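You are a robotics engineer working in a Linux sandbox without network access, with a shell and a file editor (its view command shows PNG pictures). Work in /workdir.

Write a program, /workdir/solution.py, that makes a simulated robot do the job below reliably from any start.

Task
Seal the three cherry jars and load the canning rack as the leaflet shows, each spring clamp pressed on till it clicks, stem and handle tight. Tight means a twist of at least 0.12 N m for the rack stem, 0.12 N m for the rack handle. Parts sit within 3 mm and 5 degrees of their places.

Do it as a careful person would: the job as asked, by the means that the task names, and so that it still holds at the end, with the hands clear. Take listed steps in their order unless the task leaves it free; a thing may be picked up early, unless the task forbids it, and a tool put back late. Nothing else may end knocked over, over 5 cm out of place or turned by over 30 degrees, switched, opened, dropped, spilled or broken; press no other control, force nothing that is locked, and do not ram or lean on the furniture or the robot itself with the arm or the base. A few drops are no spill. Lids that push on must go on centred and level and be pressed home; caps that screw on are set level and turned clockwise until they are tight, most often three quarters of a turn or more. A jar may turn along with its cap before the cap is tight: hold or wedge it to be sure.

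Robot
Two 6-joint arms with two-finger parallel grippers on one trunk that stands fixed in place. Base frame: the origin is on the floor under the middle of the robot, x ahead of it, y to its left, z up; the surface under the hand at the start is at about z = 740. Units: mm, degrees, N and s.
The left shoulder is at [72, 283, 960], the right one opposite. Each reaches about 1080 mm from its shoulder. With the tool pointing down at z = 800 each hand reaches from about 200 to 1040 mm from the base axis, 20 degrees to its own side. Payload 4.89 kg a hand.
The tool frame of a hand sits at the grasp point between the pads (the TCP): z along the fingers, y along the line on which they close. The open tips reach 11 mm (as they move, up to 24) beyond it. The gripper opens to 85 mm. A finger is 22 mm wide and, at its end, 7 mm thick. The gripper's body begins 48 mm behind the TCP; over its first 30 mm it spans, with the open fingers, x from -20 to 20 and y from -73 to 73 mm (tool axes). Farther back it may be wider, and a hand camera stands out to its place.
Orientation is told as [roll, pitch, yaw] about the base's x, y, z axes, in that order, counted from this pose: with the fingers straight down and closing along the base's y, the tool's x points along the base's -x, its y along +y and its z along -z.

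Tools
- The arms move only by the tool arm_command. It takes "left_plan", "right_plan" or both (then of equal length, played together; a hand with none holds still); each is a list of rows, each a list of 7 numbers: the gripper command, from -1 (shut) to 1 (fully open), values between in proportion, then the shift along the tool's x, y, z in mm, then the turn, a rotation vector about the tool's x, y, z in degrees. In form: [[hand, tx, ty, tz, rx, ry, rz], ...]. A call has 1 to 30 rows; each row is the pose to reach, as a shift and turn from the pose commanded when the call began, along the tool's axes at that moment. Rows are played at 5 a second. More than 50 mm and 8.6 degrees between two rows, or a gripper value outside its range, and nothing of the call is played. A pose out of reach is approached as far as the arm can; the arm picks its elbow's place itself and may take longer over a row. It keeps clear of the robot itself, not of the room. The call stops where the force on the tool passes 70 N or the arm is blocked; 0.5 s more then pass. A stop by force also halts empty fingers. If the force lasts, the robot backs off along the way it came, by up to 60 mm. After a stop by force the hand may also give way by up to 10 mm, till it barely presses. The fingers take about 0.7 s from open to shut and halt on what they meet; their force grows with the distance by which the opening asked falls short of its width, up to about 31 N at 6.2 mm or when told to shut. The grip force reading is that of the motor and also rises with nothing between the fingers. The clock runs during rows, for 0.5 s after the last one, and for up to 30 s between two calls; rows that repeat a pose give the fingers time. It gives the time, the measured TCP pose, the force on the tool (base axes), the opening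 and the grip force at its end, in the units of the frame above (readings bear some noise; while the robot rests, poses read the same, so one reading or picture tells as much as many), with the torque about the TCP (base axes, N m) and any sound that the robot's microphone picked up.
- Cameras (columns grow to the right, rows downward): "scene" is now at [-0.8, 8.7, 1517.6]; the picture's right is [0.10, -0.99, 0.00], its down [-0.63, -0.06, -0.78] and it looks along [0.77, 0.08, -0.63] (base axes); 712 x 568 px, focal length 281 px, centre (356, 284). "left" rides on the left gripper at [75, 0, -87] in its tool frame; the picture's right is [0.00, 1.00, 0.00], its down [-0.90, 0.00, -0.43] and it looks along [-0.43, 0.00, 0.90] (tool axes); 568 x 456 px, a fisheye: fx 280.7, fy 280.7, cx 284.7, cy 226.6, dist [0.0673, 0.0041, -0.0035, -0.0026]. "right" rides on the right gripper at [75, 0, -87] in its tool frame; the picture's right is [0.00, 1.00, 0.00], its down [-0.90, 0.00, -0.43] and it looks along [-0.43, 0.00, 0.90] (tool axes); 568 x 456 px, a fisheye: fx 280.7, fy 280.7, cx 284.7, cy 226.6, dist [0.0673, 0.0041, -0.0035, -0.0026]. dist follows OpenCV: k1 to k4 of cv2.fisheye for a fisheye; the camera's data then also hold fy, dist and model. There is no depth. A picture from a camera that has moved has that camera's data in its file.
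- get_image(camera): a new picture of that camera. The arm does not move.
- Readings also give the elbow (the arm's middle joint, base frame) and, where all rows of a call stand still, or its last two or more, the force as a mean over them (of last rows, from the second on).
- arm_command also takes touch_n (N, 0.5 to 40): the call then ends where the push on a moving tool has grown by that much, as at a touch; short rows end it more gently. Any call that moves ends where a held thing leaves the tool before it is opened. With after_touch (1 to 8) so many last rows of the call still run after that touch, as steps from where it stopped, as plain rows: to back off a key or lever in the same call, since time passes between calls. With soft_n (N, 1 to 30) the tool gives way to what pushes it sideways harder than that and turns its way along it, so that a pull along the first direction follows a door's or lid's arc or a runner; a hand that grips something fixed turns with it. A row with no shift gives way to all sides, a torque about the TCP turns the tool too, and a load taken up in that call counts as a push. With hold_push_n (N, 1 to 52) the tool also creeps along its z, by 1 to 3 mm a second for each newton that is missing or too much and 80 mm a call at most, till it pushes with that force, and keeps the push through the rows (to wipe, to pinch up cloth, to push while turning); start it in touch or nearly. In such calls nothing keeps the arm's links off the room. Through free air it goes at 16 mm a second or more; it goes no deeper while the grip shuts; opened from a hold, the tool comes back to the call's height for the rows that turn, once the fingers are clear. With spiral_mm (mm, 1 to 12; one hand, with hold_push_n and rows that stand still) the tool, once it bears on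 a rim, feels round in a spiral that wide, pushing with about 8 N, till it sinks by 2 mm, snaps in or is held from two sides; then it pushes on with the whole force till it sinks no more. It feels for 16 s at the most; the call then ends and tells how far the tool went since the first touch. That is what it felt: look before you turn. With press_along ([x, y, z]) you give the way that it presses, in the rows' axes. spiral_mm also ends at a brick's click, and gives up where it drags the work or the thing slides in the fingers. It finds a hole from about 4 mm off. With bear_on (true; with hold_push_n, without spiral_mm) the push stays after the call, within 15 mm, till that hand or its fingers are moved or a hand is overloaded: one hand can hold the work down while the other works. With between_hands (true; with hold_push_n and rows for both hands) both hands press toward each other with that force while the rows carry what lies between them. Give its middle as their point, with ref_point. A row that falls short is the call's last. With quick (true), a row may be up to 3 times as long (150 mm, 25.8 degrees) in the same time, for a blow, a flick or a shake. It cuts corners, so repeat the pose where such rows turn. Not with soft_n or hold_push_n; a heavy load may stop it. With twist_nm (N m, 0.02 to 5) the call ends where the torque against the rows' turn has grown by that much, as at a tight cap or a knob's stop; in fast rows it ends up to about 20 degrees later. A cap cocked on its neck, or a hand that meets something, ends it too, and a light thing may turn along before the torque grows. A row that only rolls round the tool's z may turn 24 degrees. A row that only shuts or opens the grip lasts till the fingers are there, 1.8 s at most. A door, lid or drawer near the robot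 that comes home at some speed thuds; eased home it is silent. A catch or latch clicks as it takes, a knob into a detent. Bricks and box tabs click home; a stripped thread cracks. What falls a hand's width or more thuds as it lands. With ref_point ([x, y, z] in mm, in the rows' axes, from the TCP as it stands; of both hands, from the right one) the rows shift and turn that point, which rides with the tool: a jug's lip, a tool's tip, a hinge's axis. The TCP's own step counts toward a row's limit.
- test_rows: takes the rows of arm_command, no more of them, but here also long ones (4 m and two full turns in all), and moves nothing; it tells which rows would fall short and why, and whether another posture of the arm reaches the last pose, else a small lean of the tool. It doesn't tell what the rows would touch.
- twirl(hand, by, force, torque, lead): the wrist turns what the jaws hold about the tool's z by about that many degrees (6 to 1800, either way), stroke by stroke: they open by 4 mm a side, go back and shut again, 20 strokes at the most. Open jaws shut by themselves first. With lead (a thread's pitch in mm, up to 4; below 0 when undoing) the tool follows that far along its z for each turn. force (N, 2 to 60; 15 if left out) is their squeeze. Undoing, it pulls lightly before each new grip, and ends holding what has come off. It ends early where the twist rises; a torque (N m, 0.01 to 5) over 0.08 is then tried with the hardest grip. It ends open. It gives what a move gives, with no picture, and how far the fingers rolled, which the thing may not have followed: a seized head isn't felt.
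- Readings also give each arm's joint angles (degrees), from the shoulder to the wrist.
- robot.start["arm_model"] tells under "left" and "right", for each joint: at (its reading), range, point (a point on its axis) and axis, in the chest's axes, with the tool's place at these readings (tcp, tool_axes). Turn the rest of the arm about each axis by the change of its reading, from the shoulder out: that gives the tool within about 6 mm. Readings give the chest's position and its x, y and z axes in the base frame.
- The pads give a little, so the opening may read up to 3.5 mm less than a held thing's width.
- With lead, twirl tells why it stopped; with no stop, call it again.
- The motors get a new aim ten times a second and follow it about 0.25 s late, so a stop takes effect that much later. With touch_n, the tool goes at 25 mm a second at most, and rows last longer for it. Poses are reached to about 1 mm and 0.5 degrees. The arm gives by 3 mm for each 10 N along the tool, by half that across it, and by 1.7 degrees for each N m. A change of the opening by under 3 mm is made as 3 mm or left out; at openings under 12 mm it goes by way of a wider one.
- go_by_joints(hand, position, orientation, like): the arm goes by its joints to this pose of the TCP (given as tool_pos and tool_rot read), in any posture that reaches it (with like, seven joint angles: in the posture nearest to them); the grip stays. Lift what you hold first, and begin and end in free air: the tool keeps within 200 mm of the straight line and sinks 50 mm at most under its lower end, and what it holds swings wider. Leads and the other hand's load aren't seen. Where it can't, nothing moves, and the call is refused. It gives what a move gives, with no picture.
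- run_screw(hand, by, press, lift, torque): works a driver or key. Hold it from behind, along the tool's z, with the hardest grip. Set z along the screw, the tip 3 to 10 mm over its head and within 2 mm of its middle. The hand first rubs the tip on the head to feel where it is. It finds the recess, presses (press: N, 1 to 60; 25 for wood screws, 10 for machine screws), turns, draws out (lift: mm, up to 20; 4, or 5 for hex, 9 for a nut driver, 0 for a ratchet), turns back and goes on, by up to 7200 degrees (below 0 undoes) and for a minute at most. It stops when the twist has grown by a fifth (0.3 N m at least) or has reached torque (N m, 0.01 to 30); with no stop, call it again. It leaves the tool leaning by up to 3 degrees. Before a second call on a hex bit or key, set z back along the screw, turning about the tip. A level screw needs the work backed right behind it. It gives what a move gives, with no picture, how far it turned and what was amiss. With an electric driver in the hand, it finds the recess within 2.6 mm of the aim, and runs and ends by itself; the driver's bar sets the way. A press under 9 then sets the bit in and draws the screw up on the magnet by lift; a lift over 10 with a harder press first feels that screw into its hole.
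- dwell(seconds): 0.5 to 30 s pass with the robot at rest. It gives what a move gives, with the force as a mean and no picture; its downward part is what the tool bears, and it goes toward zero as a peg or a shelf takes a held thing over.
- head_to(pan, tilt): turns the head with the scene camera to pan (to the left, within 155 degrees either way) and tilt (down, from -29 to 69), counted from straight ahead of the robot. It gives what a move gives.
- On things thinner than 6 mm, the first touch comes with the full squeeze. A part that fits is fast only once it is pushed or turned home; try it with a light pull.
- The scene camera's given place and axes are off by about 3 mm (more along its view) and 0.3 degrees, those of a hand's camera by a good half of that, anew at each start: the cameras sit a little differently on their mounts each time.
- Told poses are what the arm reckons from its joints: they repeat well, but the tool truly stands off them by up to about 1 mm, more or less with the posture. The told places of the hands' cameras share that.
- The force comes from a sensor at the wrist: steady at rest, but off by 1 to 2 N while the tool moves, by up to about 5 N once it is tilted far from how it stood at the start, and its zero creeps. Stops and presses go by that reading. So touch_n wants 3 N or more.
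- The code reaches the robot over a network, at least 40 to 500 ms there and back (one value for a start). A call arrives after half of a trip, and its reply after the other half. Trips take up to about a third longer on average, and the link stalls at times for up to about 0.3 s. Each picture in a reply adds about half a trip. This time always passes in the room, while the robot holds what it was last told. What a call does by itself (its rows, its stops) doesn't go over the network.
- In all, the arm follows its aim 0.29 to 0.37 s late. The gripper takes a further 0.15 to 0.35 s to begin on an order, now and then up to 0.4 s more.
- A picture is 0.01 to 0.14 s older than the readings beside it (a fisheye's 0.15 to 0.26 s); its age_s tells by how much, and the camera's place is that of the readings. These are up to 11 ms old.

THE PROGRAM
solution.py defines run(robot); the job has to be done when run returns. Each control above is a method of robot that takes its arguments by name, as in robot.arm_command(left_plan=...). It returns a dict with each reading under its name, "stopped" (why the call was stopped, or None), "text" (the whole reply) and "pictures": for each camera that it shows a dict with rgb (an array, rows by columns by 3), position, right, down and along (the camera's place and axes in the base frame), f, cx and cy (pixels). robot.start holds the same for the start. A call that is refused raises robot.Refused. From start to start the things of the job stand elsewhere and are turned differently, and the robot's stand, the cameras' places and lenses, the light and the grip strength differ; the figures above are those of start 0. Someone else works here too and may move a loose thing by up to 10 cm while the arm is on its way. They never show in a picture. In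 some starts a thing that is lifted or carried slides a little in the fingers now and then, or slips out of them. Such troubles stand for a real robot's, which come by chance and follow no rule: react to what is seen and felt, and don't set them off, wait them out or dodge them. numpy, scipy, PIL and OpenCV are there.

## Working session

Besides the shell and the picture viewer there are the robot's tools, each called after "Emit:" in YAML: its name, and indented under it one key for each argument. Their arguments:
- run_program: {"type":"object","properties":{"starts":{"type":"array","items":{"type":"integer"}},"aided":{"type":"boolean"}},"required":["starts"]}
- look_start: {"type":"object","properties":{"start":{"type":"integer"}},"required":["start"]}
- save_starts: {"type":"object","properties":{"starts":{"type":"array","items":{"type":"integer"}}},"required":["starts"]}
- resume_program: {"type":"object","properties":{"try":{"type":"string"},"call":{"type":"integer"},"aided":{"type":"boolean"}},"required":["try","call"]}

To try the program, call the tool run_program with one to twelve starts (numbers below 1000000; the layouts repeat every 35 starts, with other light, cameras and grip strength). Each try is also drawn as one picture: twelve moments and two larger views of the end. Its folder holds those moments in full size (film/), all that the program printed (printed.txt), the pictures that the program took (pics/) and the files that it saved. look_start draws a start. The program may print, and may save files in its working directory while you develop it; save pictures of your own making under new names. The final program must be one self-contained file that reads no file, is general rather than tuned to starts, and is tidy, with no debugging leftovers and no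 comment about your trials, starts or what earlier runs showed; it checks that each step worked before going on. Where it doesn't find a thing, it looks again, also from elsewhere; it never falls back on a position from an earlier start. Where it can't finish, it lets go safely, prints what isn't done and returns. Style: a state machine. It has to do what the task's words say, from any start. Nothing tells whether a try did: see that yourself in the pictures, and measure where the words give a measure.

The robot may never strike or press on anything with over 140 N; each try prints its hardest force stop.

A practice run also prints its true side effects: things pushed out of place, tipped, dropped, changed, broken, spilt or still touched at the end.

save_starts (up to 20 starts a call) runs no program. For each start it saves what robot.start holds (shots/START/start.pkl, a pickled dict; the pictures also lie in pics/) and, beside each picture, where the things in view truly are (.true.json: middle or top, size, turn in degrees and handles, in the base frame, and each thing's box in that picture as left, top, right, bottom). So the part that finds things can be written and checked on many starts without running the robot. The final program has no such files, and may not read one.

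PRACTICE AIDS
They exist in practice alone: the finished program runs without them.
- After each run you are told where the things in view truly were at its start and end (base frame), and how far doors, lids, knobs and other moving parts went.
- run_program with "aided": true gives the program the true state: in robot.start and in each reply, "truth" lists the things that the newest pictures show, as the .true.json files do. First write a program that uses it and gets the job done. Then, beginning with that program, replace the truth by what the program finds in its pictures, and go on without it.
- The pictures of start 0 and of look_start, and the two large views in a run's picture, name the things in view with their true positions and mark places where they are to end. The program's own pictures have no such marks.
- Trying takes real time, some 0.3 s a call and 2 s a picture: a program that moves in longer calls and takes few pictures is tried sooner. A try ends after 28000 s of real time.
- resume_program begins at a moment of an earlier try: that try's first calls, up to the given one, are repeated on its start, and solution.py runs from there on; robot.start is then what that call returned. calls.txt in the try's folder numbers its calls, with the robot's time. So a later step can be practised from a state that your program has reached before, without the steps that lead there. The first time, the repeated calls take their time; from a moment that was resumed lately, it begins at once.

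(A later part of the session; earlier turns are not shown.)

Emit:
run_program:
  starts: [137,138,139,140,141,142,143,144,145,146,147,148]

```text
start 137: the program ran to its end; ended at 1412 s after 871 calls; force stops 0; side effects: none; picture: runs/032_start137/film.png
truly, at the start (base frame, mm): canning rack middle [790.0, 148.0, 752.0], turned -122.0 degrees; cherry jar middle [696.0, 576.0, 785.0], turned 36.0 degrees; rubber ring middle [721.0, 455.0, 757.0], turned 180.0 degrees; glass lid middle [730.0, 337.0, 753.0], turned 39.0 degrees; cherry jar middle [813.0, 569.0, 785.0], turned 88.0 degrees; rubber ring middle [821.0, 455.0, 757.0], turned 180.0 degrees; glass lid middle [825.0, 367.0, 753.0], turned -90.0 degrees; cherry jar middle [962.0, 544.0, 785.0], turned -73.0 degrees; rubber ring middle [921.0, 455.0, 757.0], turned 180.0 degrees; glass lid middle [925.0, 367.0, 753.0], turned -90.0 degrees; retainer wheel middle [756.0, -259.0, 754.0], turned 35.0 degrees; spring clamp middle [648.0, -112.0, 747.0], turned -72.0 degrees; spring clamp middle [902.0, -116.0, 755.0], turned -44.0 degrees; spring clamp middle [802.0, -38.0, 766.0], turned 84.0 degrees; rack stem middle [925.0, -60.0, 802.0], turned -90.0 degrees; rack handle middle [952.0, -242.0, 764.0], turned 163.0 degrees
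truly, at the end (base frame, mm): canning rack middle [604.0, 159.0, 752.0], turned -169.0 degrees; cherry jar middle [593.0, 213.0, 784.0], turned -10.0 degrees; rubber ring middle [592.0, 217.0, 814.0], turned 101.0 degrees; glass lid middle [593.0, 213.0, 821.0], turned -5.0 degrees; cherry jar middle [562.0, 122.0, 784.0], turned 28.0 degrees; rubber ring middle [559.0, 119.0, 814.0], turned -139.0 degrees; glass lid middle [562.0, 122.0, 821.0], turned -130.0 degrees; cherry jar middle [656.0, 141.0, 784.0], turned -68.0 degrees; rubber ring middle [659.0, 140.0, 814.0], turned -19.0 degrees; glass lid middle [656.0, 140.0, 821.0], turned -155.0 degrees; retainer wheel middle [604.0, 159.0, 844.0], turned 71.0 degrees; spring clamp middle [593.0, 213.0, 820.0], turned 11.0 degrees; spring clamp middle [656.0, 141.0, 820.0], turned 12.0 degrees; spring clamp middle [562.0, 122.0, 820.0], turned 12.0 degrees; rack stem middle [604.0, 159.0, 806.0], turned -129.0 degrees; rack handle middle [604.0, 159.0, 867.0], turned 171.0 degrees
truly, parts that move: kitchen door lever turns from 0 (shut) to 40 (open) degrees: -0 at the start, -0 to -0 on the way, -0 at the end

start 138: the program ran to its end; ended at 1866 s after 978 calls; force stops 0; side effects: none; picture: runs/032_start138/film.png
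truly, at the start (base frame, mm): canning rack middle [796.0, 22.0, 752.0], turned 145.0 degrees; cherry jar middle [748.0, 501.0, 767.0], turned 1.0 degrees; rubber ring middle [721.0, 305.0, 757.0], turned 180.0 degrees; glass lid middle [725.0, 217.0, 753.0], turned -90.0 degrees; cherry jar middle [836.0, 407.0, 785.0], turned -119.0 degrees; rubber ring middle [821.0, 305.0, 757.0], turned 180.0 degrees; glass lid middle [825.0, 217.0, 753.0], turned -90.0 degrees; cherry jar middle [952.0, 411.0, 785.0], turned -30.0 degrees; rubber ring middle [921.0, 305.0, 757.0], turned 180.0 degrees; glass lid middle [925.0, 217.0, 753.0], turned -90.0 degrees; retainer wheel middle [733.0, -340.0, 754.0], turned -13.0 degrees; spring clamp middle [762.0, -231.0, 755.0], turned -175.0 degrees; spring clamp middle [879.0, -357.0, 755.0], turned -63.0 degrees; spring clamp middle [891.0, -242.0, 755.0], turned -29.0 degrees; rack stem middle [923.0, -186.0, 802.0], turned -91.0 degrees; rack handle middle [945.0, -330.0, 764.0], turned 8.0 degrees
truly, at the end (base frame, mm): canning rack middle [603.0, 25.0, 752.0], turned 82.0 degrees; cherry jar middle [569.0, -19.0, 784.0], turned -17.0 degrees; rubber ring middle [581.0, 80.0, 814.0], turned 112.0 degrees; glass lid middle [581.0, 77.0, 821.0], turned -45.0 degrees; cherry jar middle [581.0, 76.0, 784.0], turned -163.0 degrees; rubber ring middle [567.0, -22.0, 814.0], turned -127.0 degrees; glass lid middle [570.0, -19.0, 821.0], turned -115.0 degrees; cherry jar middle [657.0, 19.0, 784.0], turned -39.0 degrees; rubber ring middle [662.0, 17.0, 814.0], turned -7.0 degrees; glass lid middle [657.0, 20.0, 821.0], turned -78.0 degrees; retainer wheel middle [602.0, 25.0, 844.0], turned 22.0 degrees; spring clamp middle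 [581.0, 76.0, 820.0], turned -157.0 degrees; spring clamp middle [657.0, 19.0, 820.0], turned 22.0 degrees; spring clamp middle [569.0, -19.0, 820.0], turned 24.0 degrees; rack stem middle [603.0, 25.0, 806.0], turned -78.0 degrees; rack handle middle [603.0, 25.0, 867.0], turned 42.0 degrees
While putting the lids on: the lid slipped out of the fingers.

start 139: the program ran to its end; ended at 1996 s after 1052 calls; force stops 0; side effects: none; picture: runs/032_start139/film.png
truly, at the start (base frame, mm): canning rack middle [846.0, 67.0, 752.0], turned -98.0 degrees; cherry jar middle [529.0, 274.0, 777.0], turned -100.0 degrees; rubber ring middle [721.0, 355.0, 757.0], turned 180.0 degrees; glass lid middle [719.0, 248.0, 753.0], turned -131.0 degrees; cherry jar middle [814.0, 501.0, 782.0], turned -18.0 degrees; rubber ring middle [821.0, 355.0, 757.0], turned 180.0 degrees; glass lid middle [817.0, 252.0, 753.0], turned -7.0 degrees; cherry jar middle [930.0, 551.0, 767.0], turned 1.0 degrees; rubber ring middle [921.0, 355.0, 757.0], turned 180.0 degrees; glass lid middle [925.0, 267.0, 753.0], turned -90.0 degrees; retainer wheel middle [755.0, -334.0, 754.0], turned -85.0 degrees; spring clamp middle [717.0, -111.0, 754.0], turned 141.0 degrees; spring clamp middle [825.0, -113.0, 755.0], turned 2.0 degrees; spring clamp middle [872.0, -238.0, 755.0], turned 148.0 degrees; rack stem middle [925.0, -160.0, 802.0], turned -90.0 degrees; rack handle middle [936.0, -319.0, 764.0], turned -108.0 degrees
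truly, at the end (base frame, mm): canning rack middle [604.0, 60.0, 752.0], turned -164.0 degrees; cherry jar middle [588.0, 113.0, 784.0], turned -138.0 degrees; rubber ring middle [587.0, 116.0, 814.0], turned 106.0 degrees; glass lid middle [588.0, 113.0, 821.0], turned -102.0 degrees; cherry jar middle [565.0, 20.0, 784.0], turned -80.0 degrees; rubber ring middle [562.0, 17.0, 814.0], turned -134.0 degrees; glass lid middle [565.0, 21.0, 821.0], turned -41.0 degrees; cherry jar middle [657.0, 47.0, 784.0], turned -132.0 degrees; rubber ring middle [661.0, 46.0, 814.0], turned -12.0 degrees; glass lid middle [657.0, 47.0, 821.0], turned -117.0 degrees; retainer wheel middle [604.0, 61.0, 844.0], turned -43.0 degrees; spring clamp middle [588.0, 113.0, 820.0], turned 16.0 degrees; spring clamp middle [565.0, 20.0, 820.0], turned 16.0 degrees; spring clamp middle [657.0, 47.0, 820.0], turned 16.0 degrees; rack stem middle [604.0, 60.0, 806.0], turned -84.0 degrees; rack handle middle [604.0, 60.0, 867.0], turned -86.0 degrees
While laying the rings on: the ring slipped out of the fingers.

start 140: the program ran to its end; ended at 1662 s after 1019 calls; force stops 0; side effects: none; picture: runs/032_start140/film.png
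truly, at the start (base frame, mm): canning rack middle [864.0, 11.0, 752.0], turned 154.0 degrees; cherry jar middle [754.0, 498.0, 767.0], turned 176.0 degrees; rubber ring middle [771.0, 305.0, 757.0], turned 180.0 degrees; glass lid middle [786.0, 190.0, 753.0], turned -147.0 degrees; cherry jar middle [875.0, 390.0, 785.0], turned -90.0 degrees; rubber ring middle [871.0, 305.0, 757.0], turned 180.0 degrees; glass lid middle [875.0, 217.0, 753.0], turned -90.0 degrees; cherry jar middle [1011.0, 426.0, 785.0], turned -115.0 degrees; rubber ring middle [971.0, 305.0, 757.0], turned 180.0 degrees; glass lid middle [955.0, 214.0, 753.0], turned -18.0 degrees; retainer wheel middle [792.0, -338.0, 754.0], turned -88.0 degrees; spring clamp middle [756.0, -211.0, 768.0], turned -88.0 degrees; spring clamp middle [950.0, -409.0, 755.0], turned 94.0 degrees; spring clamp middle [1001.0, -414.0, 754.0], turned -71.0 degrees; rack stem middle [966.0, -205.0, 802.0], turned -88.0 degrees; rack handle middle [938.0, -260.0, 764.0], turned 24.0 degrees
truly, at the end (base frame, mm): canning rack middle [650.0, 10.0, 752.0], turned 89.0 degrees; cherry jar middle [621.0, -38.0, 784.0], turned 81.0 degrees; rubber ring middle [620.0, 61.0, 814.0], turned 119.0 degrees; glass lid middle [622.0, 58.0, 821.0], turned -97.0 degrees; cherry jar middle [623.0, 58.0, 784.0], turned -129.0 degrees; rubber ring middle [618.0, -41.0, 814.0], turned -122.0 degrees; glass lid middle [620.0, -39.0, 821.0], turned -113.0 degrees; cherry jar middle [704.0, 9.0, 784.0], turned -131.0 degrees; rubber ring middle [709.0, 9.0, 814.0], turned -2.0 degrees; glass lid middle [704.0, 9.0, 821.0], turned -39.0 degrees; retainer wheel middle [650.0, 10.0, 844.0], turned -26.0 degrees; spring clamp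 middle [623.0, 58.0, 820.0], turned 29.0 degrees; spring clamp middle [621.0, -38.0, 820.0], turned -151.0 degrees; spring clamp middle [704.0, 9.0, 820.0], turned -150.0 degrees; rack stem middle [650.0, 10.0, 806.0], turned -71.0 degrees; rack handle middle [650.0, 10.0, 867.0], turned 41.0 degrees
While putting the wheel on: the wheel does not sit right.
Not done: the wheel has turned along with the handle.

start 141: the program ran to its end; ended at 1888 s after 1221 calls; force stops 0; side effects: none; picture: runs/032_start141/film.png
truly, at the start (base frame, mm): canning rack middle [781.0, 13.0, 752.0], turned -106.0 degrees; cherry jar middle [678.0, 419.0, 785.0], turned 79.0 degrees; rubber ring middle [721.0, 305.0, 757.0], turned 180.0 degrees; glass lid middle [725.0, 217.0, 753.0], turned -90.0 degrees; cherry jar middle [788.0, 390.0, 785.0], turned 38.0 degrees; rubber ring middle [821.0, 305.0, 757.0], turned 180.0 degrees; glass lid middle [825.0, 217.0, 753.0], turned -90.0 degrees; cherry jar middle [950.0, 493.0, 767.0], turned 7.0 degrees; rubber ring middle [921.0, 305.0, 757.0], turned 180.0 degrees; glass lid middle [910.0, 212.0, 753.0], turned 51.0 degrees; retainer wheel middle [742.0, -336.0, 754.0], turned -63.0 degrees; spring clamp middle [706.0, -231.0, 755.0], turned 3.0 degrees; spring clamp middle [959.0, -344.0, 755.0], turned 116.0 degrees; spring clamp middle [836.0, -146.0, 751.0], turned 133.0 degrees; rack stem middle [925.0, -210.0, 802.0], turned -90.0 degrees; rack handle middle [875.0, -288.0, 764.0], turned -20.0 degrees
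truly, at the end (base frame, mm): canning rack middle [604.0, 10.0, 752.0], turned -155.0 degrees; cherry jar middle [580.0, 60.0, 784.0], turned 44.0 degrees; rubber ring middle [578.0, 64.0, 814.0], turned 119.0 degrees; glass lid middle [580.0, 61.0, 821.0], turned -38.0 degrees; cherry jar middle [573.0, -35.0, 784.0], turned -32.0 degrees; rubber ring middle [570.0, -39.0, 814.0], turned -124.0 degrees; glass lid middle [573.0, -35.0, 821.0], turned -113.0 degrees; cherry jar middle [659.0, 6.0, 784.0], turned -66.0 degrees; rubber ring middle [662.0, 6.0, 814.0], turned -4.0 degrees; glass lid middle [659.0, 7.0, 821.0], turned 30.0 degrees; retainer wheel middle [604.0, 10.0, 844.0], turned -38.0 degrees; spring clamp middle [580.0, 60.0, 820.0], turned 25.0 degrees; spring clamp middle [659.0, 6.0, 820.0], turned -155.0 degrees; spring clamp middle [573.0, -35.0, 820.0], turned -154.0 degrees; rack stem middle [604.0, 10.0, 806.0], turned -75.0 degrees; rack handle middle [604.0, 10.0, 867.0], turned 11.0 degrees
While seating the jars: the jar does not go into its place.
While seating the jars: the left arm was stopped: stopped in row 7 (left hand): the arm was blocked; the commanded pose is now the measured one.
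While seating the jars: the left arm was stopped: stopped in row 11 (left hand): the arm was blocked; the commanded pose is now the measured one.
While setting the clamps on: the clamp slipped out of the fingers.
While putting the wheel on: the wheel does not sit right.

start 142: the program ran to its end; ended at 1599 s after 971 calls; force stops 0; side effects: none; picture: runs/032_start142/film.png
truly, at the start (base frame, mm): canning rack middle [834.0, -64.0, 752.0], turned -98.0 degrees; cherry jar middle [737.0, 145.0, 785.0], turned 176.0 degrees; rubber ring middle [721.0, 255.0, 757.0], turned 180.0 degrees; glass lid middle [596.0, 302.0, 745.0], turned -84.0 degrees; cherry jar middle [822.0, 377.0, 785.0], turned -90.0 degrees; rubber ring middle [821.0, 255.0, 757.0], turned 180.0 degrees; glass lid middle [825.0, 167.0, 753.0], turned -90.0 degrees; cherry jar middle [990.0, 365.0, 782.0], turned -40.0 degrees; rubber ring middle [921.0, 255.0, 757.0], turned 180.0 degrees; glass lid middle [925.0, 114.0, 751.0], turned 170.0 degrees; retainer wheel middle [701.0, -388.0, 754.0], turned -96.0 degrees; spring clamp middle [756.0, -258.0, 755.0], turned -106.0 degrees; spring clamp middle [840.0, -354.0, 755.0], turned 160.0 degrees; spring clamp middle [979.0, -350.0, 754.0], turned -138.0 degrees; rack stem middle [925.0, -260.0, 802.0], turned -90.0 degrees; rack handle middle [932.0, -457.0, 764.0], turned -5.0 degrees
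truly, at the end (base frame, mm): canning rack middle [606.0, -45.0, 752.0], turned -172.0 degrees; cherry jar middle [598.0, 9.0, 784.0], turned 144.0 degrees; rubber ring middle [597.0, 13.0, 814.0], turned 97.0 degrees; glass lid middle [598.0, 10.0, 821.0], turned -151.0 degrees; cherry jar middle [563.0, -80.0, 784.0], turned -171.0 degrees; rubber ring middle [560.0, -82.0, 814.0], turned -143.0 degrees; glass lid middle [563.0, -80.0, 821.0], turned -128.0 degrees; cherry jar middle [657.0, -66.0, 784.0], turned -95.0 degrees; rubber ring middle [660.0, -67.0, 814.0], turned -23.0 degrees; glass lid middle [657.0, -66.0, 821.0], turned 118.0 degrees; retainer wheel middle [606.0, -45.0, 844.0], turned -53.0 degrees; spring clamp middle [563.0, -80.0, 820.0], turned -172.0 degrees; spring clamp middle [598.0, 9.0, 820.0], turned -172.0 degrees; spring clamp middle [657.0, -66.0, 820.0], turned -172.0 degrees; rack stem middle [606.0, -45.0, 806.0], turned -92.0 degrees; rack handle middle [606.0, -45.0, 867.0], turned 9.0 degrees
truly, parts that move: kitchen door lever turns from 0 (shut) to 40 (open) degrees: -0 at the start, -0 to -0 on the way, -0 at the end
While setting the clamps on: there is no room to take the clamp.

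start 143: the program ran to its end; ended at 1673 s after 970 calls; force stops 0; side effects: none; picture: runs/032_start143/film.png
truly, at the start (base frame, mm): canning rack middle [838.0, -50.0, 752.0], turned -72.0 degrees; cherry jar middle [584.0, 364.0, 777.0], turned -172.0 degrees; rubber ring middle [721.0, 255.0, 757.0], turned 180.0 degrees; glass lid middle [725.0, 167.0, 753.0], turned -90.0 degrees; cherry jar middle [848.0, 337.0, 785.0], turned -171.0 degrees; rubber ring middle [821.0, 255.0, 757.0], turned 180.0 degrees; glass lid middle [811.0, 129.0, 753.0], turned 62.0 degrees; cherry jar middle [960.0, 344.0, 785.0], turned 50.0 degrees; rubber ring middle [921.0, 255.0, 757.0], turned 180.0 degrees; glass lid middle [928.0, 130.0, 753.0], turned -13.0 degrees; retainer wheel middle [723.0, -449.0, 754.0], turned 106.0 degrees; spring clamp middle [639.0, -318.0, 747.0], turned 168.0 degrees; spring clamp middle [799.0, -279.0, 766.0], turned 102.0 degrees; spring clamp middle [925.0, -313.0, 755.0], turned 158.0 degrees; rack stem middle [925.0, -260.0, 802.0], turned -90.0 degrees; rack handle middle [911.0, -209.0, 764.0], turned 4.0 degrees
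truly, at the end (base frame, mm): canning rack middle [606.0, -36.0, 752.0], turned -38.0 degrees; cherry jar middle [571.0, -79.0, 784.0], turned 98.0 degrees; rubber ring middle [569.0, -82.0, 814.0], turned -128.0 degrees; glass lid middle [572.0, -79.0, 821.0], turned -121.0 degrees; cherry jar middle [660.0, -44.0, 784.0], turned -54.0 degrees; rubber ring middle [664.0, -44.0, 814.0], turned -8.0 degrees; glass lid middle [660.0, -43.0, 821.0], turned 14.0 degrees; cherry jar middle [585.0, 15.0, 784.0], turned -11.0 degrees; rubber ring middle [584.0, 19.0, 814.0], turned 114.0 degrees; glass lid middle [585.0, 16.0, 821.0], turned 13.0 degrees; retainer wheel middle [606.0, -36.0, 844.0], turned 82.0 degrees; spring clamp middle [571.0, -79.0, 820.0], turned 142.0 degrees; spring clamp middle [660.0, -44.0, 820.0], turned 142.0 degrees; spring clamp middle [585.0, 15.0, 820.0], turned 143.0 degrees; rack stem middle [606.0, -36.0, 806.0], turned -78.0 degrees; rack handle middle [606.0, -36.0, 867.0], turned 14.0 degrees
While seating the jars: the jar slipped out of the fingers.
While setting the clamps on: the fingers did not close on the clamp.
While setting the clamps on: the right arm was stopped: stopped in row 3 (right hand): the held thing left the tool; the commanded pose is now the measured one.

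start 144: the program ran to its end; ended at 1620 s after 1029 calls; force stops 0; side effects: none; picture: runs/032_start144/film.png
truly, at the start (base frame, mm): canning rack middle [826.0, 13.0, 752.0], turned 11.0 degrees; cherry jar middle [531.0, 371.0, 777.0], turned 87.0 degrees; rubber ring middle [721.0, 305.0, 757.0], turned 180.0 degrees; glass lid middle [734.0, 187.0, 753.0], turned -37.0 degrees; cherry jar middle [806.0, 416.0, 785.0], turned 27.0 degrees; rubber ring middle [821.0, 305.0, 757.0], turned 180.0 degrees; glass lid middle [828.0, 183.0, 753.0], turned -27.0 degrees; cherry jar middle [925.0, 390.0, 785.0], turned -90.0 degrees; rubber ring middle [921.0, 305.0, 757.0], turned 180.0 degrees; glass lid middle [925.0, 217.0, 753.0], turned -90.0 degrees; retainer wheel middle [754.0, -329.0, 754.0], turned 89.0 degrees; spring clamp middle [697.0, -176.0, 755.0], turned -159.0 degrees; spring clamp middle [770.0, -210.0, 768.0], turned -90.0 degrees; spring clamp middle [982.0, -320.0, 752.0], turned 92.0 degrees; rack stem middle [925.0, -210.0, 802.0], turned -90.0 degrees; rack handle middle [955.0, -431.0, 757.0], turned -159.0 degrees
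truly, at the end (base frame, mm): canning rack middle [606.0, 7.0, 752.0], turned -42.0 degrees; cherry jar middle [589.0, 59.0, 784.0], turned 36.0 degrees; rubber ring middle [588.0, 62.0, 814.0], turned 108.0 degrees; glass lid middle [589.0, 58.0, 821.0], turned 5.0 degrees; cherry jar middle [569.0, -35.0, 784.0], turned -30.0 degrees; rubber ring middle [566.0, -37.0, 814.0], turned -131.0 degrees; glass lid middle [569.0, -34.0, 821.0], turned -66.0 degrees; cherry jar middle [660.0, -4.0, 784.0], turned -139.0 degrees; rubber ring middle [664.0, -4.0, 814.0], turned -11.0 degrees; glass lid middle [661.0, -4.0, 821.0], turned -114.0 degrees; retainer wheel middle [607.0, 7.0, 844.0], turned 79.0 degrees; spring clamp middle [589.0, 59.0, 820.0], turned -161.0 degrees; spring clamp middle [569.0, -35.0, 820.0], turned -162.0 degrees; spring clamp middle [660.0, -4.0, 820.0], turned 20.0 degrees; rack stem middle [606.0, 7.0, 806.0], turned -82.0 degrees; rack handle middle [606.0, 7.0, 867.0], turned -86.0 degrees
While putting the wheel on: the wheel slipped out of the fingers.
While putting the wheel on: the wheel does not sit right.

start 145: the program ran to its end; ended at 1838 s after 1043 calls; force stops 0; side effects: none; picture: runs/032_start145/film.png
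truly, at the start (base frame, mm): canning rack middle [885.0, 99.0, 752.0], turned 4.0 degrees; cherry jar middle [618.0, 464.0, 777.0], turned -130.0 degrees; rubber ring middle [771.0, 405.0, 757.0], turned 180.0 degrees; glass lid middle [775.0, 317.0, 753.0], turned -90.0 degrees; cherry jar middle [845.0, 534.0, 785.0], turned -72.0 degrees; rubber ring middle [871.0, 405.0, 757.0], turned 180.0 degrees; glass lid middle [887.0, 280.0, 753.0], turned -116.0 degrees; cherry jar middle [1038.0, 514.0, 782.0], turned -93.0 degrees; rubber ring middle [971.0, 405.0, 757.0], turned 180.0 degrees; glass lid middle [975.0, 317.0, 753.0], turned -90.0 degrees; retainer wheel middle [764.0, -276.0, 754.0], turned 135.0 degrees; spring clamp middle [803.0, -156.0, 755.0], turned 1.0 degrees; spring clamp middle [919.0, -183.0, 755.0], turned -60.0 degrees; spring clamp middle [831.0, -55.0, 754.0], turned 127.0 degrees; rack stem middle [975.0, -110.0, 802.0], turned -90.0 degrees; rack handle middle [988.0, -306.0, 764.0], turned 131.0 degrees
truly, at the end (base frame, mm): canning rack middle [653.0, 106.0, 752.0], turned -39.0 degrees; cherry jar middle [632.0, 157.0, 784.0], turned -163.0 degrees; rubber ring middle [631.0, 160.0, 814.0], turned 110.0 degrees; glass lid middle [632.0, 158.0, 821.0], turned -136.0 degrees; cherry jar middle [617.0, 63.0, 784.0], turned -125.0 degrees; rubber ring middle [615.0, 61.0, 814.0], turned -128.0 degrees; glass lid middle [618.0, 62.0, 821.0], turned -145.0 degrees; cherry jar middle [707.0, 97.0, 784.0], turned -125.0 degrees; rubber ring middle [711.0, 96.0, 814.0], turned -6.0 degrees; glass lid middle [707.0, 97.0, 821.0], turned -172.0 degrees; retainer wheel middle [652.0, 106.0, 844.0], turned 23.0 degrees; spring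 clamp middle [617.0, 63.0, 820.0], turned 21.0 degrees; spring clamp middle [707.0, 97.0, 820.0], turned 21.0 degrees; spring clamp middle [632.0, 157.0, 820.0], turned -160.0 degrees; rack stem middle [653.0, 106.0, 806.0], turned -119.0 degrees; rack handle middle [653.0, 106.0, 867.0], turned -166.0 degrees
While putting the wheel on: the wheel does not sit right.

start 146: the program ran to its end; ended at 2368 s after 1503 calls; force stops 0; side effects: none; picture: runs/032_start146/film.png
truly, at the start (base frame, mm): canning rack middle [827.0, 24.0, 752.0], turned -98.0 degrees; cherry jar middle [700.0, 451.0, 785.0], turned -128.0 degrees; rubber ring middle [719.0, 346.0, 757.0], turned 180.0 degrees; glass lid middle [723.0, 258.0, 753.0], turned -90.0 degrees; cherry jar middle [823.0, 431.0, 785.0], turned -90.0 degrees; rubber ring middle [819.0, 346.0, 757.0], turned 180.0 degrees; glass lid middle [809.0, 231.0, 753.0], turned -149.0 degrees; cherry jar middle [960.0, 469.0, 785.0], turned 3.0 degrees; rubber ring middle [919.0, 346.0, 757.0], turned 180.0 degrees; glass lid middle [907.0, 221.0, 753.0], turned 54.0 degrees; retainer wheel middle [764.0, -345.0, 754.0], turned 81.0 degrees; spring clamp middle [715.0, -160.0, 768.0], turned -90.0 degrees; spring clamp middle [770.0, -160.0, 768.0], turned -90.0 degrees; spring clamp middle [910.0, -225.0, 755.0], turned -29.0 degrees; rack stem middle [925.0, -160.0, 802.0], turned -90.0 degrees; rack handle middle [912.0, -317.0, 764.0], turned 31.0 degrees
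truly, at the end (base frame, mm): canning rack middle [608.0, 57.0, 752.0], turned 174.0 degrees; cherry jar middle [612.0, 111.0, 784.0], turned 171.0 degrees; rubber ring middle [613.0, 115.0, 814.0], turned 86.0 degrees; glass lid middle [612.0, 111.0, 821.0], turned -76.0 degrees; cherry jar middle [557.0, 33.0, 784.0], turned -170.0 degrees; rubber ring middle [553.0, 31.0, 814.0], turned -155.0 degrees; glass lid middle [557.0, 33.0, 821.0], turned 158.0 degrees; cherry jar middle [653.0, 25.0, 784.0], turned -77.0 degrees; rubber ring middle [657.0, 22.0, 814.0], turned -36.0 degrees; glass lid middle [654.0, 24.0, 821.0], turned -4.0 degrees; retainer wheel middle [608.0, 57.0, 844.0], turned 118.0 degrees; spring clamp middle [557.0, 33.0, 820.0], turned 175.0 degrees; spring clamp middle [612.0, 111.0, 820.0], turned 176.0 degrees; spring clamp middle [653.0, 25.0, 820.0], turned -5.0 degrees; rack stem middle [608.0, 57.0, 806.0], turned -106.0 degrees; rack handle middle [608.0, 57.0, 867.0], turned 25.0 degrees
While setting the rack within reach: the fingers did not close on the rack.
While putting the lids on: the lid slipped out of the fingers.
A ring has been knocked out of its place.
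While putting the lids on: the lid does not go into its place.
While setting the clamps on: the clamp slipped out of the fingers.

start 147: the program ran to its end; ended at 1848 s after 1152 calls; force stops 0; side effects: none; picture: runs/032_start147/film.png
truly, at the start (base frame, mm): canning rack middle [776.0, 59.0, 752.0], turned 81.0 degrees; cherry jar middle [691.0, 468.0, 785.0], turned 115.0 degrees; rubber ring middle [721.0, 355.0, 757.0], turned 180.0 degrees; glass lid middle [730.0, 238.0, 753.0], turned -141.0 degrees; cherry jar middle [791.0, 468.0, 785.0], turned 25.0 degrees; rubber ring middle [821.0, 355.0, 757.0], turned 180.0 degrees; glass lid middle [820.0, 230.0, 753.0], turned 160.0 degrees; cherry jar middle [892.0, 429.0, 785.0], turned -94.0 degrees; rubber ring middle [921.0, 355.0, 757.0], turned 180.0 degrees; glass lid middle [921.0, 220.0, 752.0], turned 167.0 degrees; retainer wheel middle [701.0, -328.0, 754.0], turned -130.0 degrees; spring clamp middle [698.0, -93.0, 755.0], turned 19.0 degrees; spring clamp middle [867.0, -195.0, 755.0], turned 81.0 degrees; spring clamp middle [884.0, -103.0, 755.0], turned 34.0 degrees; rack stem middle [916.0, -158.0, 802.0], turned -98.0 degrees; rack handle middle [931.0, -301.0, 764.0], turned -145.0 degrees
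truly, at the end (base frame, mm): canning rack middle [601.0, 70.0, 752.0], turned 81.0 degrees; cherry jar middle [567.0, 26.0, 784.0], turned 27.0 degrees; rubber ring middle [564.0, 23.0, 814.0], turned -129.0 degrees; glass lid middle [567.0, 27.0, 821.0], turned -170.0 degrees; cherry jar middle [655.0, 61.0, 784.0], turned -54.0 degrees; rubber ring middle [660.0, 60.0, 814.0], turned -8.0 degrees; glass lid middle [656.0, 61.0, 821.0], turned 172.0 degrees; cherry jar middle [581.0, 120.0, 784.0], turned -47.0 degrees; rubber ring middle [581.0, 123.0, 814.0], turned 111.0 degrees; glass lid middle [582.0, 120.0, 821.0], turned 151.0 degrees; retainer wheel middle [601.0, 70.0, 844.0], turned -100.0 degrees; spring clamp middle [567.0, 26.0, 820.0], turned 142.0 degrees; spring clamp middle [581.0, 120.0, 820.0], turned -39.0 degrees; spring clamp middle [655.0, 61.0, 820.0], turned 141.0 degrees; rack stem middle [601.0, 70.0, 806.0], turned -80.0 degrees; rack handle middle [601.0, 70.0, 867.0], turned -135.0 degrees

start 148: the program ran to its end; ended at 1794 s after 1087 calls; force stops 0; side effects: none; picture: runs/032_start148/film.png
truly, at the start (base frame, mm): canning rack middle [822.0, 42.0, 752.0], turned 77.0 degrees; cherry jar middle [597.0, 390.0, 777.0], turned -46.0 degrees; rubber ring middle [721.0, 355.0, 757.0], turned 180.0 degrees; glass lid middle [623.0, 477.0, 745.0], turned -96.0 degrees; cherry jar middle [789.0, 443.0, 785.0], turned 78.0 degrees; rubber ring middle [821.0, 355.0, 757.0], turned 180.0 degrees; glass lid middle [810.0, 215.0, 751.0], turned -144.0 degrees; cherry jar middle [964.0, 469.0, 785.0], turned -112.0 degrees; rubber ring middle [921.0, 355.0, 757.0], turned 180.0 degrees; glass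 lid middle [933.0, 228.0, 753.0], turned 119.0 degrees; retainer wheel middle [700.0, -330.0, 754.0], turned 97.0 degrees; spring clamp middle [714.0, -128.0, 755.0], turned 146.0 degrees; spring clamp middle [856.0, -349.0, 755.0], turned -104.0 degrees; spring clamp middle [863.0, -235.0, 755.0], turned 96.0 degrees; rack stem middle [925.0, -160.0, 802.0], turned -90.0 degrees; rack handle middle [883.0, -107.0, 764.0], turned -167.0 degrees
truly, at the end (base frame, mm): canning rack middle [607.0, 58.0, 752.0], turned 66.0 degrees; cherry jar middle [563.0, 25.0, 784.0], turned -149.0 degrees; rubber ring middle [560.0, 23.0, 814.0], turned -143.0 degrees; glass lid middle [601.0, 113.0, 821.0], turned -95.0 degrees; cherry jar middle [658.0, 36.0, 784.0], turned -14.0 degrees; rubber ring middle [662.0, 34.0, 814.0], turned -23.0 degrees; glass lid middle [563.0, 25.0, 821.0], turned -173.0 degrees; cherry jar middle [601.0, 112.0, 784.0], turned -87.0 degrees; rubber ring middle [601.0, 117.0, 814.0], turned 97.0 degrees; glass lid middle [658.0, 36.0, 821.0], turned 53.0 degrees; retainer wheel middle [607.0, 58.0, 844.0], turned -175.0 degrees; spring clamp middle [563.0, 25.0, 820.0], turned 127.0 degrees; spring clamp middle [601.0, 112.0, 820.0], turned -53.0 degrees; spring clamp middle [658.0, 36.0, 820.0], turned 126.0 degrees; rack stem middle [607.0, 58.0, 806.0], turned -94.0 degrees; rack handle middle [607.0, 58.0, 867.0], turned 158.0 degrees
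```

```bash
cd /workdir; for s in 140 141 144 145; do echo "#### $s"; awk '/== WHEEL/{p=1} p' runs/032_start$s/log.txt | grep -v 'push ' | cut -c1-200; done
```

```text
#### 140
 757 == WHEEL t 1240
 763  seen #143 wheel [ 790.9 -339.9  748. ] t0 y32 s1.34
 766  seen #144 wheel [ 790.4 -339.8  748. ] t0 y32 s1.23
 766 GRASP wheel hold 0 lean 0 cost 8 roll -34
 771  grasped op 22.7 err [-0.2  0.2 29.9]
 779 INSERT #146 wheel [648.    9.  838.5] t0 y154 s0.00 jar 
 792   touch [648.4   8.7 860.6] short 27.1
 792   probe gap 22.07 off [ 0.4 -0.4]
 795   touch [647.3   9.6 860.3] short 26.8
 795   probe gap 21.77 off [ 0.3 -0. ]
 799   touch [649.9   8.7 859.1] short 25.6
 799   probe gap 20.57 off [0.8 0.2]
 811   touch [647.3   7.1 860.7] short 27.2
 811   probe gap 22.18 off [-0.2 -0.7]
 823   touch [649.7   9.3 858.9] short 25.4
 823   probe gap 20.37 off [ 1.1 -0.5]
 823  insert FAILED
 824  locate with load
 828 INSERT #148 wheel [648.3   8.9 838.5] t0 y94 s0.00 jar 
 839   touch [648.6   8.1 855. ] short 21.5
 839   probe gap 16.47 off [ 0.4 -0.6]
 851   touch [648.4   9.6 858.9] short 25.4
 851   probe gap 20.37 off [ 0.2 -0.2]
 855   touch [648.8   8.  838.5] short 5.0
 855   probe gap -0.03 off [0.4 0.2]
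 855  release wheel [648.8   8.  838.5] t0 y94 s0.00 lean 0 F [0.  0.6 1.1]
 861  confirm #150 wheel BAD seated 1.24 [-0.7  0.3 -1.8] free 1.49 [-0.7  0.3 -1.9] t0 dyaw 7 rack [648.4   8.9] 124
 861 PRINT While putting the wheel on: the wheel does not sit right. op 22.7 [646.2  59.9 923.2]
 862 == WHEEL t 1379
 867  seen #152 wheel [647.6   9.2 836.5] t1 y100 s1.54
 870  seen #153 wheel [647.6   9.1 836.6] t1 y100 s1.52
 870 GRASP wheel hold 0 lean 0 cost 12 roll -64
 875  grasped op 22.1 err [ 0.1 -0.1 30. ]
 878 INSERT #154 wheel [648.    8.8 838.5] t0 y94 s0.00 jar 
 891   touch [648.3   8.7 836.7] short 3.2
 891   probe gap -1.76 off [ 0.2 -0. ]
 891  release wheel [648.3   8.7 836.7] t0 y94 s0.00 lean 1 F [-0.5  0.2  1.4]
 897  confirm #156 wheel OK seated 1.51 [-0.6  0.4 -1.9] free 1.54 [-0.6  0.5 -1.9] t1 dyaw -2 rack [647.8   8.8] 124
 897 == HANDLE t 1424
 904  seen #158 handle [ 937.3 -261.6  748. ] t0 y1 s1.64
 907  seen #159 handle [ 935.5 -261.1  745.1] t4 y1 s1.73
 907 GRASP handle hold 0 lean 0 cost 15 roll -94
 915  grasped op 38.1 err [ 0.3 -0.1 30.3]
 922 INSERT #161 handle [648.1   8.8 855. ] t0 y24 s0.00 jar 
 929   touch [649.3   9.3 852.5] short 2.5
 929   probe gap -2.46 off [1.2 0.4]
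 929  release handle [649.3   9.3 852.5] t0 y24 s0.00 lean 1 F [ 4.8  2.1 -6. ]
 935  confirm #163 handle OK seated 1.51 [ 0.2  0.3 -1.3] free 1.55 [ 0.1  0.6 -2.6] t1 dyaw 2 rack [648.    8.7] 124
 935 == HANDLE_TIGHT t 1476
 962   STOP stopped in row 13 (right hand): the torque grew by the amount asked; the command
 980   STOP stopped in row 2 (right hand): the torque grew by the amount asked; the commande
 996   STOP stopped in row 2 (right hand): the torque grew by the amount asked; the commande
1006  release [648.4   9.4 877.1] lean 0 F [-4.7 -3.4 30.7]
1009 == CHECK t 1647
1016 PRINT Not done: the wheel has turned along with the handle. op 38.1 [682.9   7.5 937.4]
1016  check wheel [648.9   8.  837.6] t1 y86 s1.01 want wheel [649.1   7.9 838.5] t0 y89 s0.00
1019 END t 1662 pics 167 cpu 148
#### 141
 912 == WHEEL t 1421
 918  seen #174 wheel [ 740.8 -334.8  748. ] t0 y57 s1.51
 921  seen #175 wheel [ 740.8 -335.   748. ] t0 y57 s1.53
 921 GRASP wheel hold 0 lean 0 cost 8 roll -34
 926  grasped op 24.1 err [-0.3  0.  30.1]
 932 INSERT #177 wheel [603.2  11.1 838.5] t0 y90 s0.00 jar 
 935   touch [603.6  10.5 858.7] short 25.2
 935   probe gap 20.18 off [ 0.3 -0.5]
 938   touch [603.7  11.1 859.4] short 25.9
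 938   probe gap 20.88 off [ 0.1 -0.8]
 943   touch [603.3  10.  858.6] short 25.1
 943   probe gap 20.08 off [ 0.7 -0.1]
 949   touch [602.7  11.2 859.9] short 26.4
 949   probe gap 21.38 off [ 0.5 -0.4]
 953   touch [604.1  10.  857.7] short 24.2
 953   probe gap 19.18 off [-0.2 -0.7]
 953  insert FAILED
 954  locate with load
 958 INSERT #179 wheel [603.2  10.7 838.5] t0 y90 s0.00 jar 
 961   touch [603.6   9.8 857.5] short 24.0
 961   probe gap 18.98 off [ 0.5 -0.7]
 965   touch [604.2  11.4 859. ] short 25.5
 965   probe gap 20.48 off [ 0.5 -0.4]
 969   touch [603.5   9.9 857.6] short 24.1
 969   probe gap 19.08 off [0.9 0.2]
 976   touch [602.7  11.  859.2] short 25.7
 976   probe gap 20.68 off [ 0.5 -0.3]
 984   touch [604.6  10.2 857.5] short 24.0
 984   probe gap 18.98 off [ 0.3 -0.1]
 996   touch [604.4  12.3 858.9] short 25.4
 996   probe gap 20.38 off [ 0.1 -0.5]
1006   touch [602.8   9.5 859. ] short 25.5
1006   probe gap 20.48 off [0.5 0.8]
1014   touch [602.7  12.4 860.2] short 26.7
1014   probe gap 21.68 off [-0.   0.1]
1018   touch [603.6   9.2 838.1] short 4.6
1018   probe gap -0.42 off [-0.1 -0. ]
1018  release wheel [603.6   9.2 838.1] t0 y90 s0.00 lean 0 F [-1.6 -0.3  0.2]
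1024  confirm #181 wheel BAD seated 1.29 [-0.5  0.3 -1.2] free 1.46 [-0.4  0.4 -1.2] t0 dyaw -7 rack [603.3  11.3] 120
1024 PRINT While putting the wheel on: the wheel does not sit right. op 24.1 [625.7  55.7 923. ]
1025 == WHEEL t 1564
1030  seen #183 wheel [602.4  11.1 837.5] t1 y23 s1.52
1033  seen #184 wheel [602.6  11.  837.6] t1 y23 s1.55
1033 GRASP wheel hold 0 lean 0 cost 13 roll -33
1046  grasped op 23.7 err [-0.4  0.2 29.5]
1049 INSERT #185 wheel [603.2  10.6 838.5] t0 y30 s0.00 jar 
1062   touch [603.6   9.6 838.9] short 5.4
1062   probe gap 0.41 off [ 0.4 -0.8]
1062  release wheel [603.6   9.6 838.9] t0 y30 s0.00 lean 1 F [-0.5 -0.5 -1.5]
1068  confirm #187 wheel OK seated 1.61 [-0.6  0.1 -1.1] free 1.63 [-0.6  0.1 -1. ] t1 dyaw -3 rack [603.2  10.8] 120
1068 == HANDLE t 1616
1075  seen #189 handle [ 873.9 -287.   748. ] t0 y3 s1.66
1078  seen #190 handle [ 873.9 -287.3  748. ] t0 y5 s1.66
1078 GRASP handle hold 0 lean 0 cost 8 roll -60
1085  grasped op 39.3 err [-0.4 -0.2 29.5]
1092 INSERT #192 handle [603.3  10.8 855. ] t0 y40 s0.00 jar 
1095   touch [603.3  10.4 858.9] short 8.9
1095   probe gap 3.89 off [ 0.  -0.6]
1101   touch [603.6  11.5 859.8] short 9.8
1101   probe gap 4.79 off [ 0.5 -0.4]
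1113   touch [604.1   9.5 855.3] short 5.3
1113   probe gap 0.29 off [ 0.8 -0.1]
1113  release handle [604.1   9.5 855.3] t0 y40 s0.00 lean 0 F [ 1.  -0.4 -0.5]
1119  confirm #194 handle OK seated 1.75 [ 0.  -0.4 -0.5] free 1.74 [ 0.  -0.3 -0.6] t1 dyaw -1 rack [603.4  10.7] 120
1119 == HANDLE_TIGHT t 1680
1150   STOP stopped in row 12 (right hand): the torque grew by the amount asked; the command
1167   STOP stopped in row 2 (right hand): the torque grew by the amount asked; the commande
1184   STOP stopped in row 2 (right hand): the torque grew by the amount asked; the commande
1203   STOP stopped in row 2 (right hand): the torque grew by the amount asked; the commande
1211  release [603.9  10.8 890.6] lean 0 F [-7.6 -5.6 30.8]
1214 == CHECK t 1877
1217  check wheel [603.1  11.3 837.7] t0 y21 s1.37 want wheel [603.6  11.7 838.5] t0 y25 s0.00
1221 END t 1888 pics 196 cpu 133
#### 144
 738 == WHEEL t 1146
 744  seen #137 wheel [ 754.2 -330.1  748. ] t0 y29 s1.50
 747  seen #138 wheel [ 754.2 -330.1  748. ] t0 y29 s1.55
 747 GRASP wheel hold 0 lean 0 cost 8 roll -34
 758  grasped op 22.4 err [ 0.2  0.1 29.9]
 760   STOP stopped in row 7 (right hand): the held thing left the tool; the commanded pose 
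 760 PRINT While putting the wheel on: the wheel slipped out of the fingers. op 23.1 [ 723.3 -258.7  817.4]
 761 == WHEEL t 1180
 770 find #139-142 wheel 1 173@731,-280,765
 774  seen #144 wheel [ 731.6 -279.9  762.7] t16 y-1 s1.60
 778  seen #146 wheel [ 731.5 -279.9  762.8] t16 y-0 s1.61
 781  seen #147 wheel [ 731.6 -280.   762.6] t16 y-0 s1.63
 781 GRASP wheel hold 0 lean 12 cost 14 roll 84
 786  grasped op 23.1 err [-0.4 -0.2 30.5]
 790   touch [ 572.5 -286.7  739.2] short 11.5
 790  release wheel [ 572.5 -286.7  739.2] t0 y9 s0.00 lean 4 F [-1.6  0.6 -0.2]
 796  seen #148 wheel [ 572.6 -286.9  740. ] t0 y17 s1.48
 799  seen #149 wheel [ 572.6 -287.   740. ] t0 y17 s1.52
 799 GRASP wheel hold 0 lean 0 cost 8 roll 75
 804  grasped op 21.9 err [ 0.3  0.1 29.6]
 809 INSERT #151 wheel [605.7   6.2 838.5] t0 y29 s0.00 jar 
 822   touch [605.9   6.  838.6] short 5.1
 822   probe gap 0.09 off [ 0.  -0.3]
 822  release wheel [605.9   6.  838.6] t0 y29 s0.00 lean 0 F [-1.1  0.1 -0.2]
 828  confirm #153 wheel BAD seated 1.39 [ 0.7 -0.3 -1.2] free 1.60 [ 0.8 -0.4 -1.2] t1 dyaw 6 rack [605.5   6.1] 119
 828 PRINT While putting the wheel on: the wheel does not sit right. op 21.9 [628.7 -39.4 922.7]
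 829 == WHEEL t 1273
 834  seen #155 wheel [606.3   6.2 837.4] t1 y35 s1.56
 837  seen #156 wheel [606.2   6.2 837.4] t0 y35 s1.56
 837 GRASP wheel hold 0 lean 0 cost 8 roll 117
 842  grasped op 24.0 err [-0.1 -0.4 29.4]
 845 INSERT #157 wheel [605.5   6.3 838.5] t0 y29 s0.00 jar 
 852   touch [605.8   6.  837.3] short 3.8
 852   probe gap -1.24 off [ 0.2 -0.3]
 852  release wheel [605.8   6.  837.3] t0 y29 s0.00 lean 0 F [-1.2  0.1  0.6]
 858  confirm #159 wheel OK seated 1.55 [ 0.8 -0.1 -1. ] free 1.58 [ 0.7 -0.2 -1. ] t1 dyaw 0 rack [605.6   6.4] 119
 858 == HANDLE t 1311
 864  seen #161 handle [ 955.2 -417.2  747.8] t60 y-1 s1.53
 867  seen #162 handle [ 954.9 -417.3  747.8] t60 y-1 s1.62
 867 GRASP handle hold 0 lean 12 cost 14 roll 76
 872  grasped op 40.0 err [-0.   0.1 30.2]
 876   touch [ 571.8 -285.7  740.2] short 12.5
 876  release handle [ 571.8 -285.7  740.2] t0 y27 s0.00 lean 48 F [-1.3  3.6  1.1]
 882  seen #163 handle [ 571.8 -285.6  740. ] t0 y27 s1.77
 885  seen #164 handle [ 571.7 -285.3  740. ] t0 y27 s1.57
 885 GRASP handle hold 0 lean 0 cost 8 roll 60
 891  grasped op 40.0 err [-0.3  0.8 29.8]
 896 INSERT #166 handle [605.7   6.3 855. ] t0 y59 s0.00 jar 
 904   touch [606.    6.7 855.5] short 5.5
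 904   probe gap 0.49 off [0.2 0.4]
 904  release handle [606.    6.7 855.5] t0 y59 s0.00 lean 0 F [-1.8  1.1 -1. ]
 910  confirm #168 handle OK seated 1.59 [ 0.1  0.2 -0.9] free 1.63 [ 0.2  0.2 -1.2] t2 dyaw 1 rack [605.3   5.9] 119
 910 == HANDLE_TIGHT t 1385
 935   STOP stopped in row 13 (right hand): the torque grew by the amount asked; the command
 952   STOP stopped in row 2 (right hand): the torque grew by the amount asked; the commande
 971   STOP stopped in row 2 (right hand): the torque grew by the amount asked; the commande
 988   STOP stopped in row 2 (right hand): the torque grew by the amount asked; the commande
1007   STOP stopped in row 2 (right hand): the torque grew by the amount asked; the commande
1016  release [606.1   7.  890.1] lean 1 F [-5.2 -2.9 29.9]
1019 == CHECK t 1606
1026  check wheel [608.    6.7 837.4] t1 y18 s1.24 want wheel [606.9   6.  838.5] t0 y18 s0.00
1029 END t 1620 pics 172 cpu 122
#### 145
 789 == WHEEL t 1399
 795  seen #157 wheel [ 762.8 -277.6  748. ] t0 y75 s1.44
 798  seen #158 wheel [ 762.8 -277.6  748. ] t0 y75 s1.47
 798 GRASP wheel hold 0 lean 0 cost 8 roll -29
 807  grasped op 23.2 err [-0.3 -0.4 30.8]
 813 INSERT #160 wheel [652.7 106.1 838.5] t0 y-32 s0.00 jar 
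 817   touch [653.2 106.1 858.6] short 25.1
 817   probe gap 20.08 off [ 0.6 -0.1]
 829   touch [653.  105.1 859.2] short 25.7
 829   probe gap 20.68 off [ 0.1 -0. ]
 838   touch [652.7 107.9 849.5] short 16.0
 838   probe gap 10.98 off [0.2 0.7]
 842   touch [653.6 107.  857. ] short 23.5
 842   probe gap 18.48 off [-0.3  0.5]
 854   touch [651.7 106.3 859.3] short 25.8
 854   probe gap 20.78 off [0.2 0.5]
 854  insert FAILED
 855  locate with load
 859 INSERT #162 wheel [652.3 106.3 838.5] t0 y-32 s0.00 jar 
 872   touch [653.2 106.3 858.3] short 24.8
 872   probe gap 19.78 off [0.8 0.1]
 875   touch [653.2 105.5 858.9] short 25.4
 875   probe gap 20.38 off [0.7 0.4]
 887   touch [652.9 108.  841.1] short 7.6
 887   probe gap 2.58 off [0.8 0.7]
 887  release wheel [652.9 108.  841.1] t0 y-32 s0.00 lean 0 F [ 1.4  0.7 -1.3]
 893  confirm #164 wheel BAD seated 1.38 [-0.   0.3 -1.1] free 1.60 [ 0.1  0.2 -1. ] t0 dyaw 7 rack [652.2 106.3] 118
 893 PRINT While putting the wheel on: the wheel does not sit right. op 23.2 [664.3  56.6 923.1]
 894 == WHEEL t 1540
 899  seen #166 wheel [652.3 106.5 837.6] t1 y35 s1.63
 902  seen #167 wheel [652.3 106.4 837.8] t1 y35 s1.58
 902 GRASP wheel hold 0 lean 0 cost 12 roll 107
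 907  grasped op 22.0 err [-0.5 -0.4 29.6]
 910 INSERT #168 wheel [652.6 106.2 838.5] t0 y28 s0.00 jar 
 922   touch [653.3 106.  838.2] short 4.6
 922   probe gap -0.35 off [ 0.8 -0.1]
 922  release wheel [653.3 106.  838.2] t0 y28 s0.00 lean 1 F [0.5 0.2 0.7]
 928  confirm #170 wheel OK seated 1.60 [-0.3 -0.7 -1.1] free 1.61 [-0.3 -0.7 -1.1] t0 dyaw 2 rack [652.1 106.2] 118
 928 == HANDLE t 1588
 934  seen #172 handle [ 987.1 -307.4  748. ] t0 y-9 s1.74
 937  seen #173 handle [ 987.3 -307.2  748. ] t0 y-9 s1.71
 937 GRASP handle hold 0 lean 12 cost 14 roll 163
 942  grasped op 39.2 err [ 0.1  0.5 30.1]
 946   touch [ 618.7 -187.2  740.2] short 12.1
 946  release handle [ 618.7 -187.2  740.2] t1 y36 s0.00 lean 13 F [ 0.   0.9 -0.7]
 952  seen #174 handle [ 618.4 -186.9  740. ] t0 y35 s1.79
 955  seen #175 handle [ 618.4 -186.9  740. ] t0 y32 s1.73
 955 GRASP handle hold 0 lean 0 cost 8 roll 130
 960  grasped op 39.2 err [ 0.2  0.1 29.5]
 965 INSERT #177 handle [652.6 106.2 855. ] t0 y58 s0.00 jar 
 968   touch [653.4 106.3 855.6] short 5.6
 968   probe gap 0.6 off [0.8 0. ]
 968  release handle [653.4 106.3 855.6] t0 y58 s0.00 lean 1 F [0.5 0.4 0.5]
 974  confirm #179 handle OK seated 1.64 [ 0.7 -0.  -0.3] free 1.68 [ 0.6 -0.1 -0.5] t2 dyaw -1 rack [651.8 106.2] 118
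 974 == HANDLE_TIGHT t 1666
1002   STOP stopped in row 13 (right hand): the torque grew by the amount asked; the command
1018   STOP stopped in row 2 (right hand): the torque grew by the amount asked; the commande
1030  release [651.7 106.8 874.5] lean 0 F [-7.  -7.4 30.4]
1033 == CHECK t 1822
1040  check wheel [651.2 104.7 838.2] t1 y22 s1.23 want wheel [652.1 104.8 838.5] t0 y20 s0.00
1043 END t 1838 pics 183 cpu 165
```

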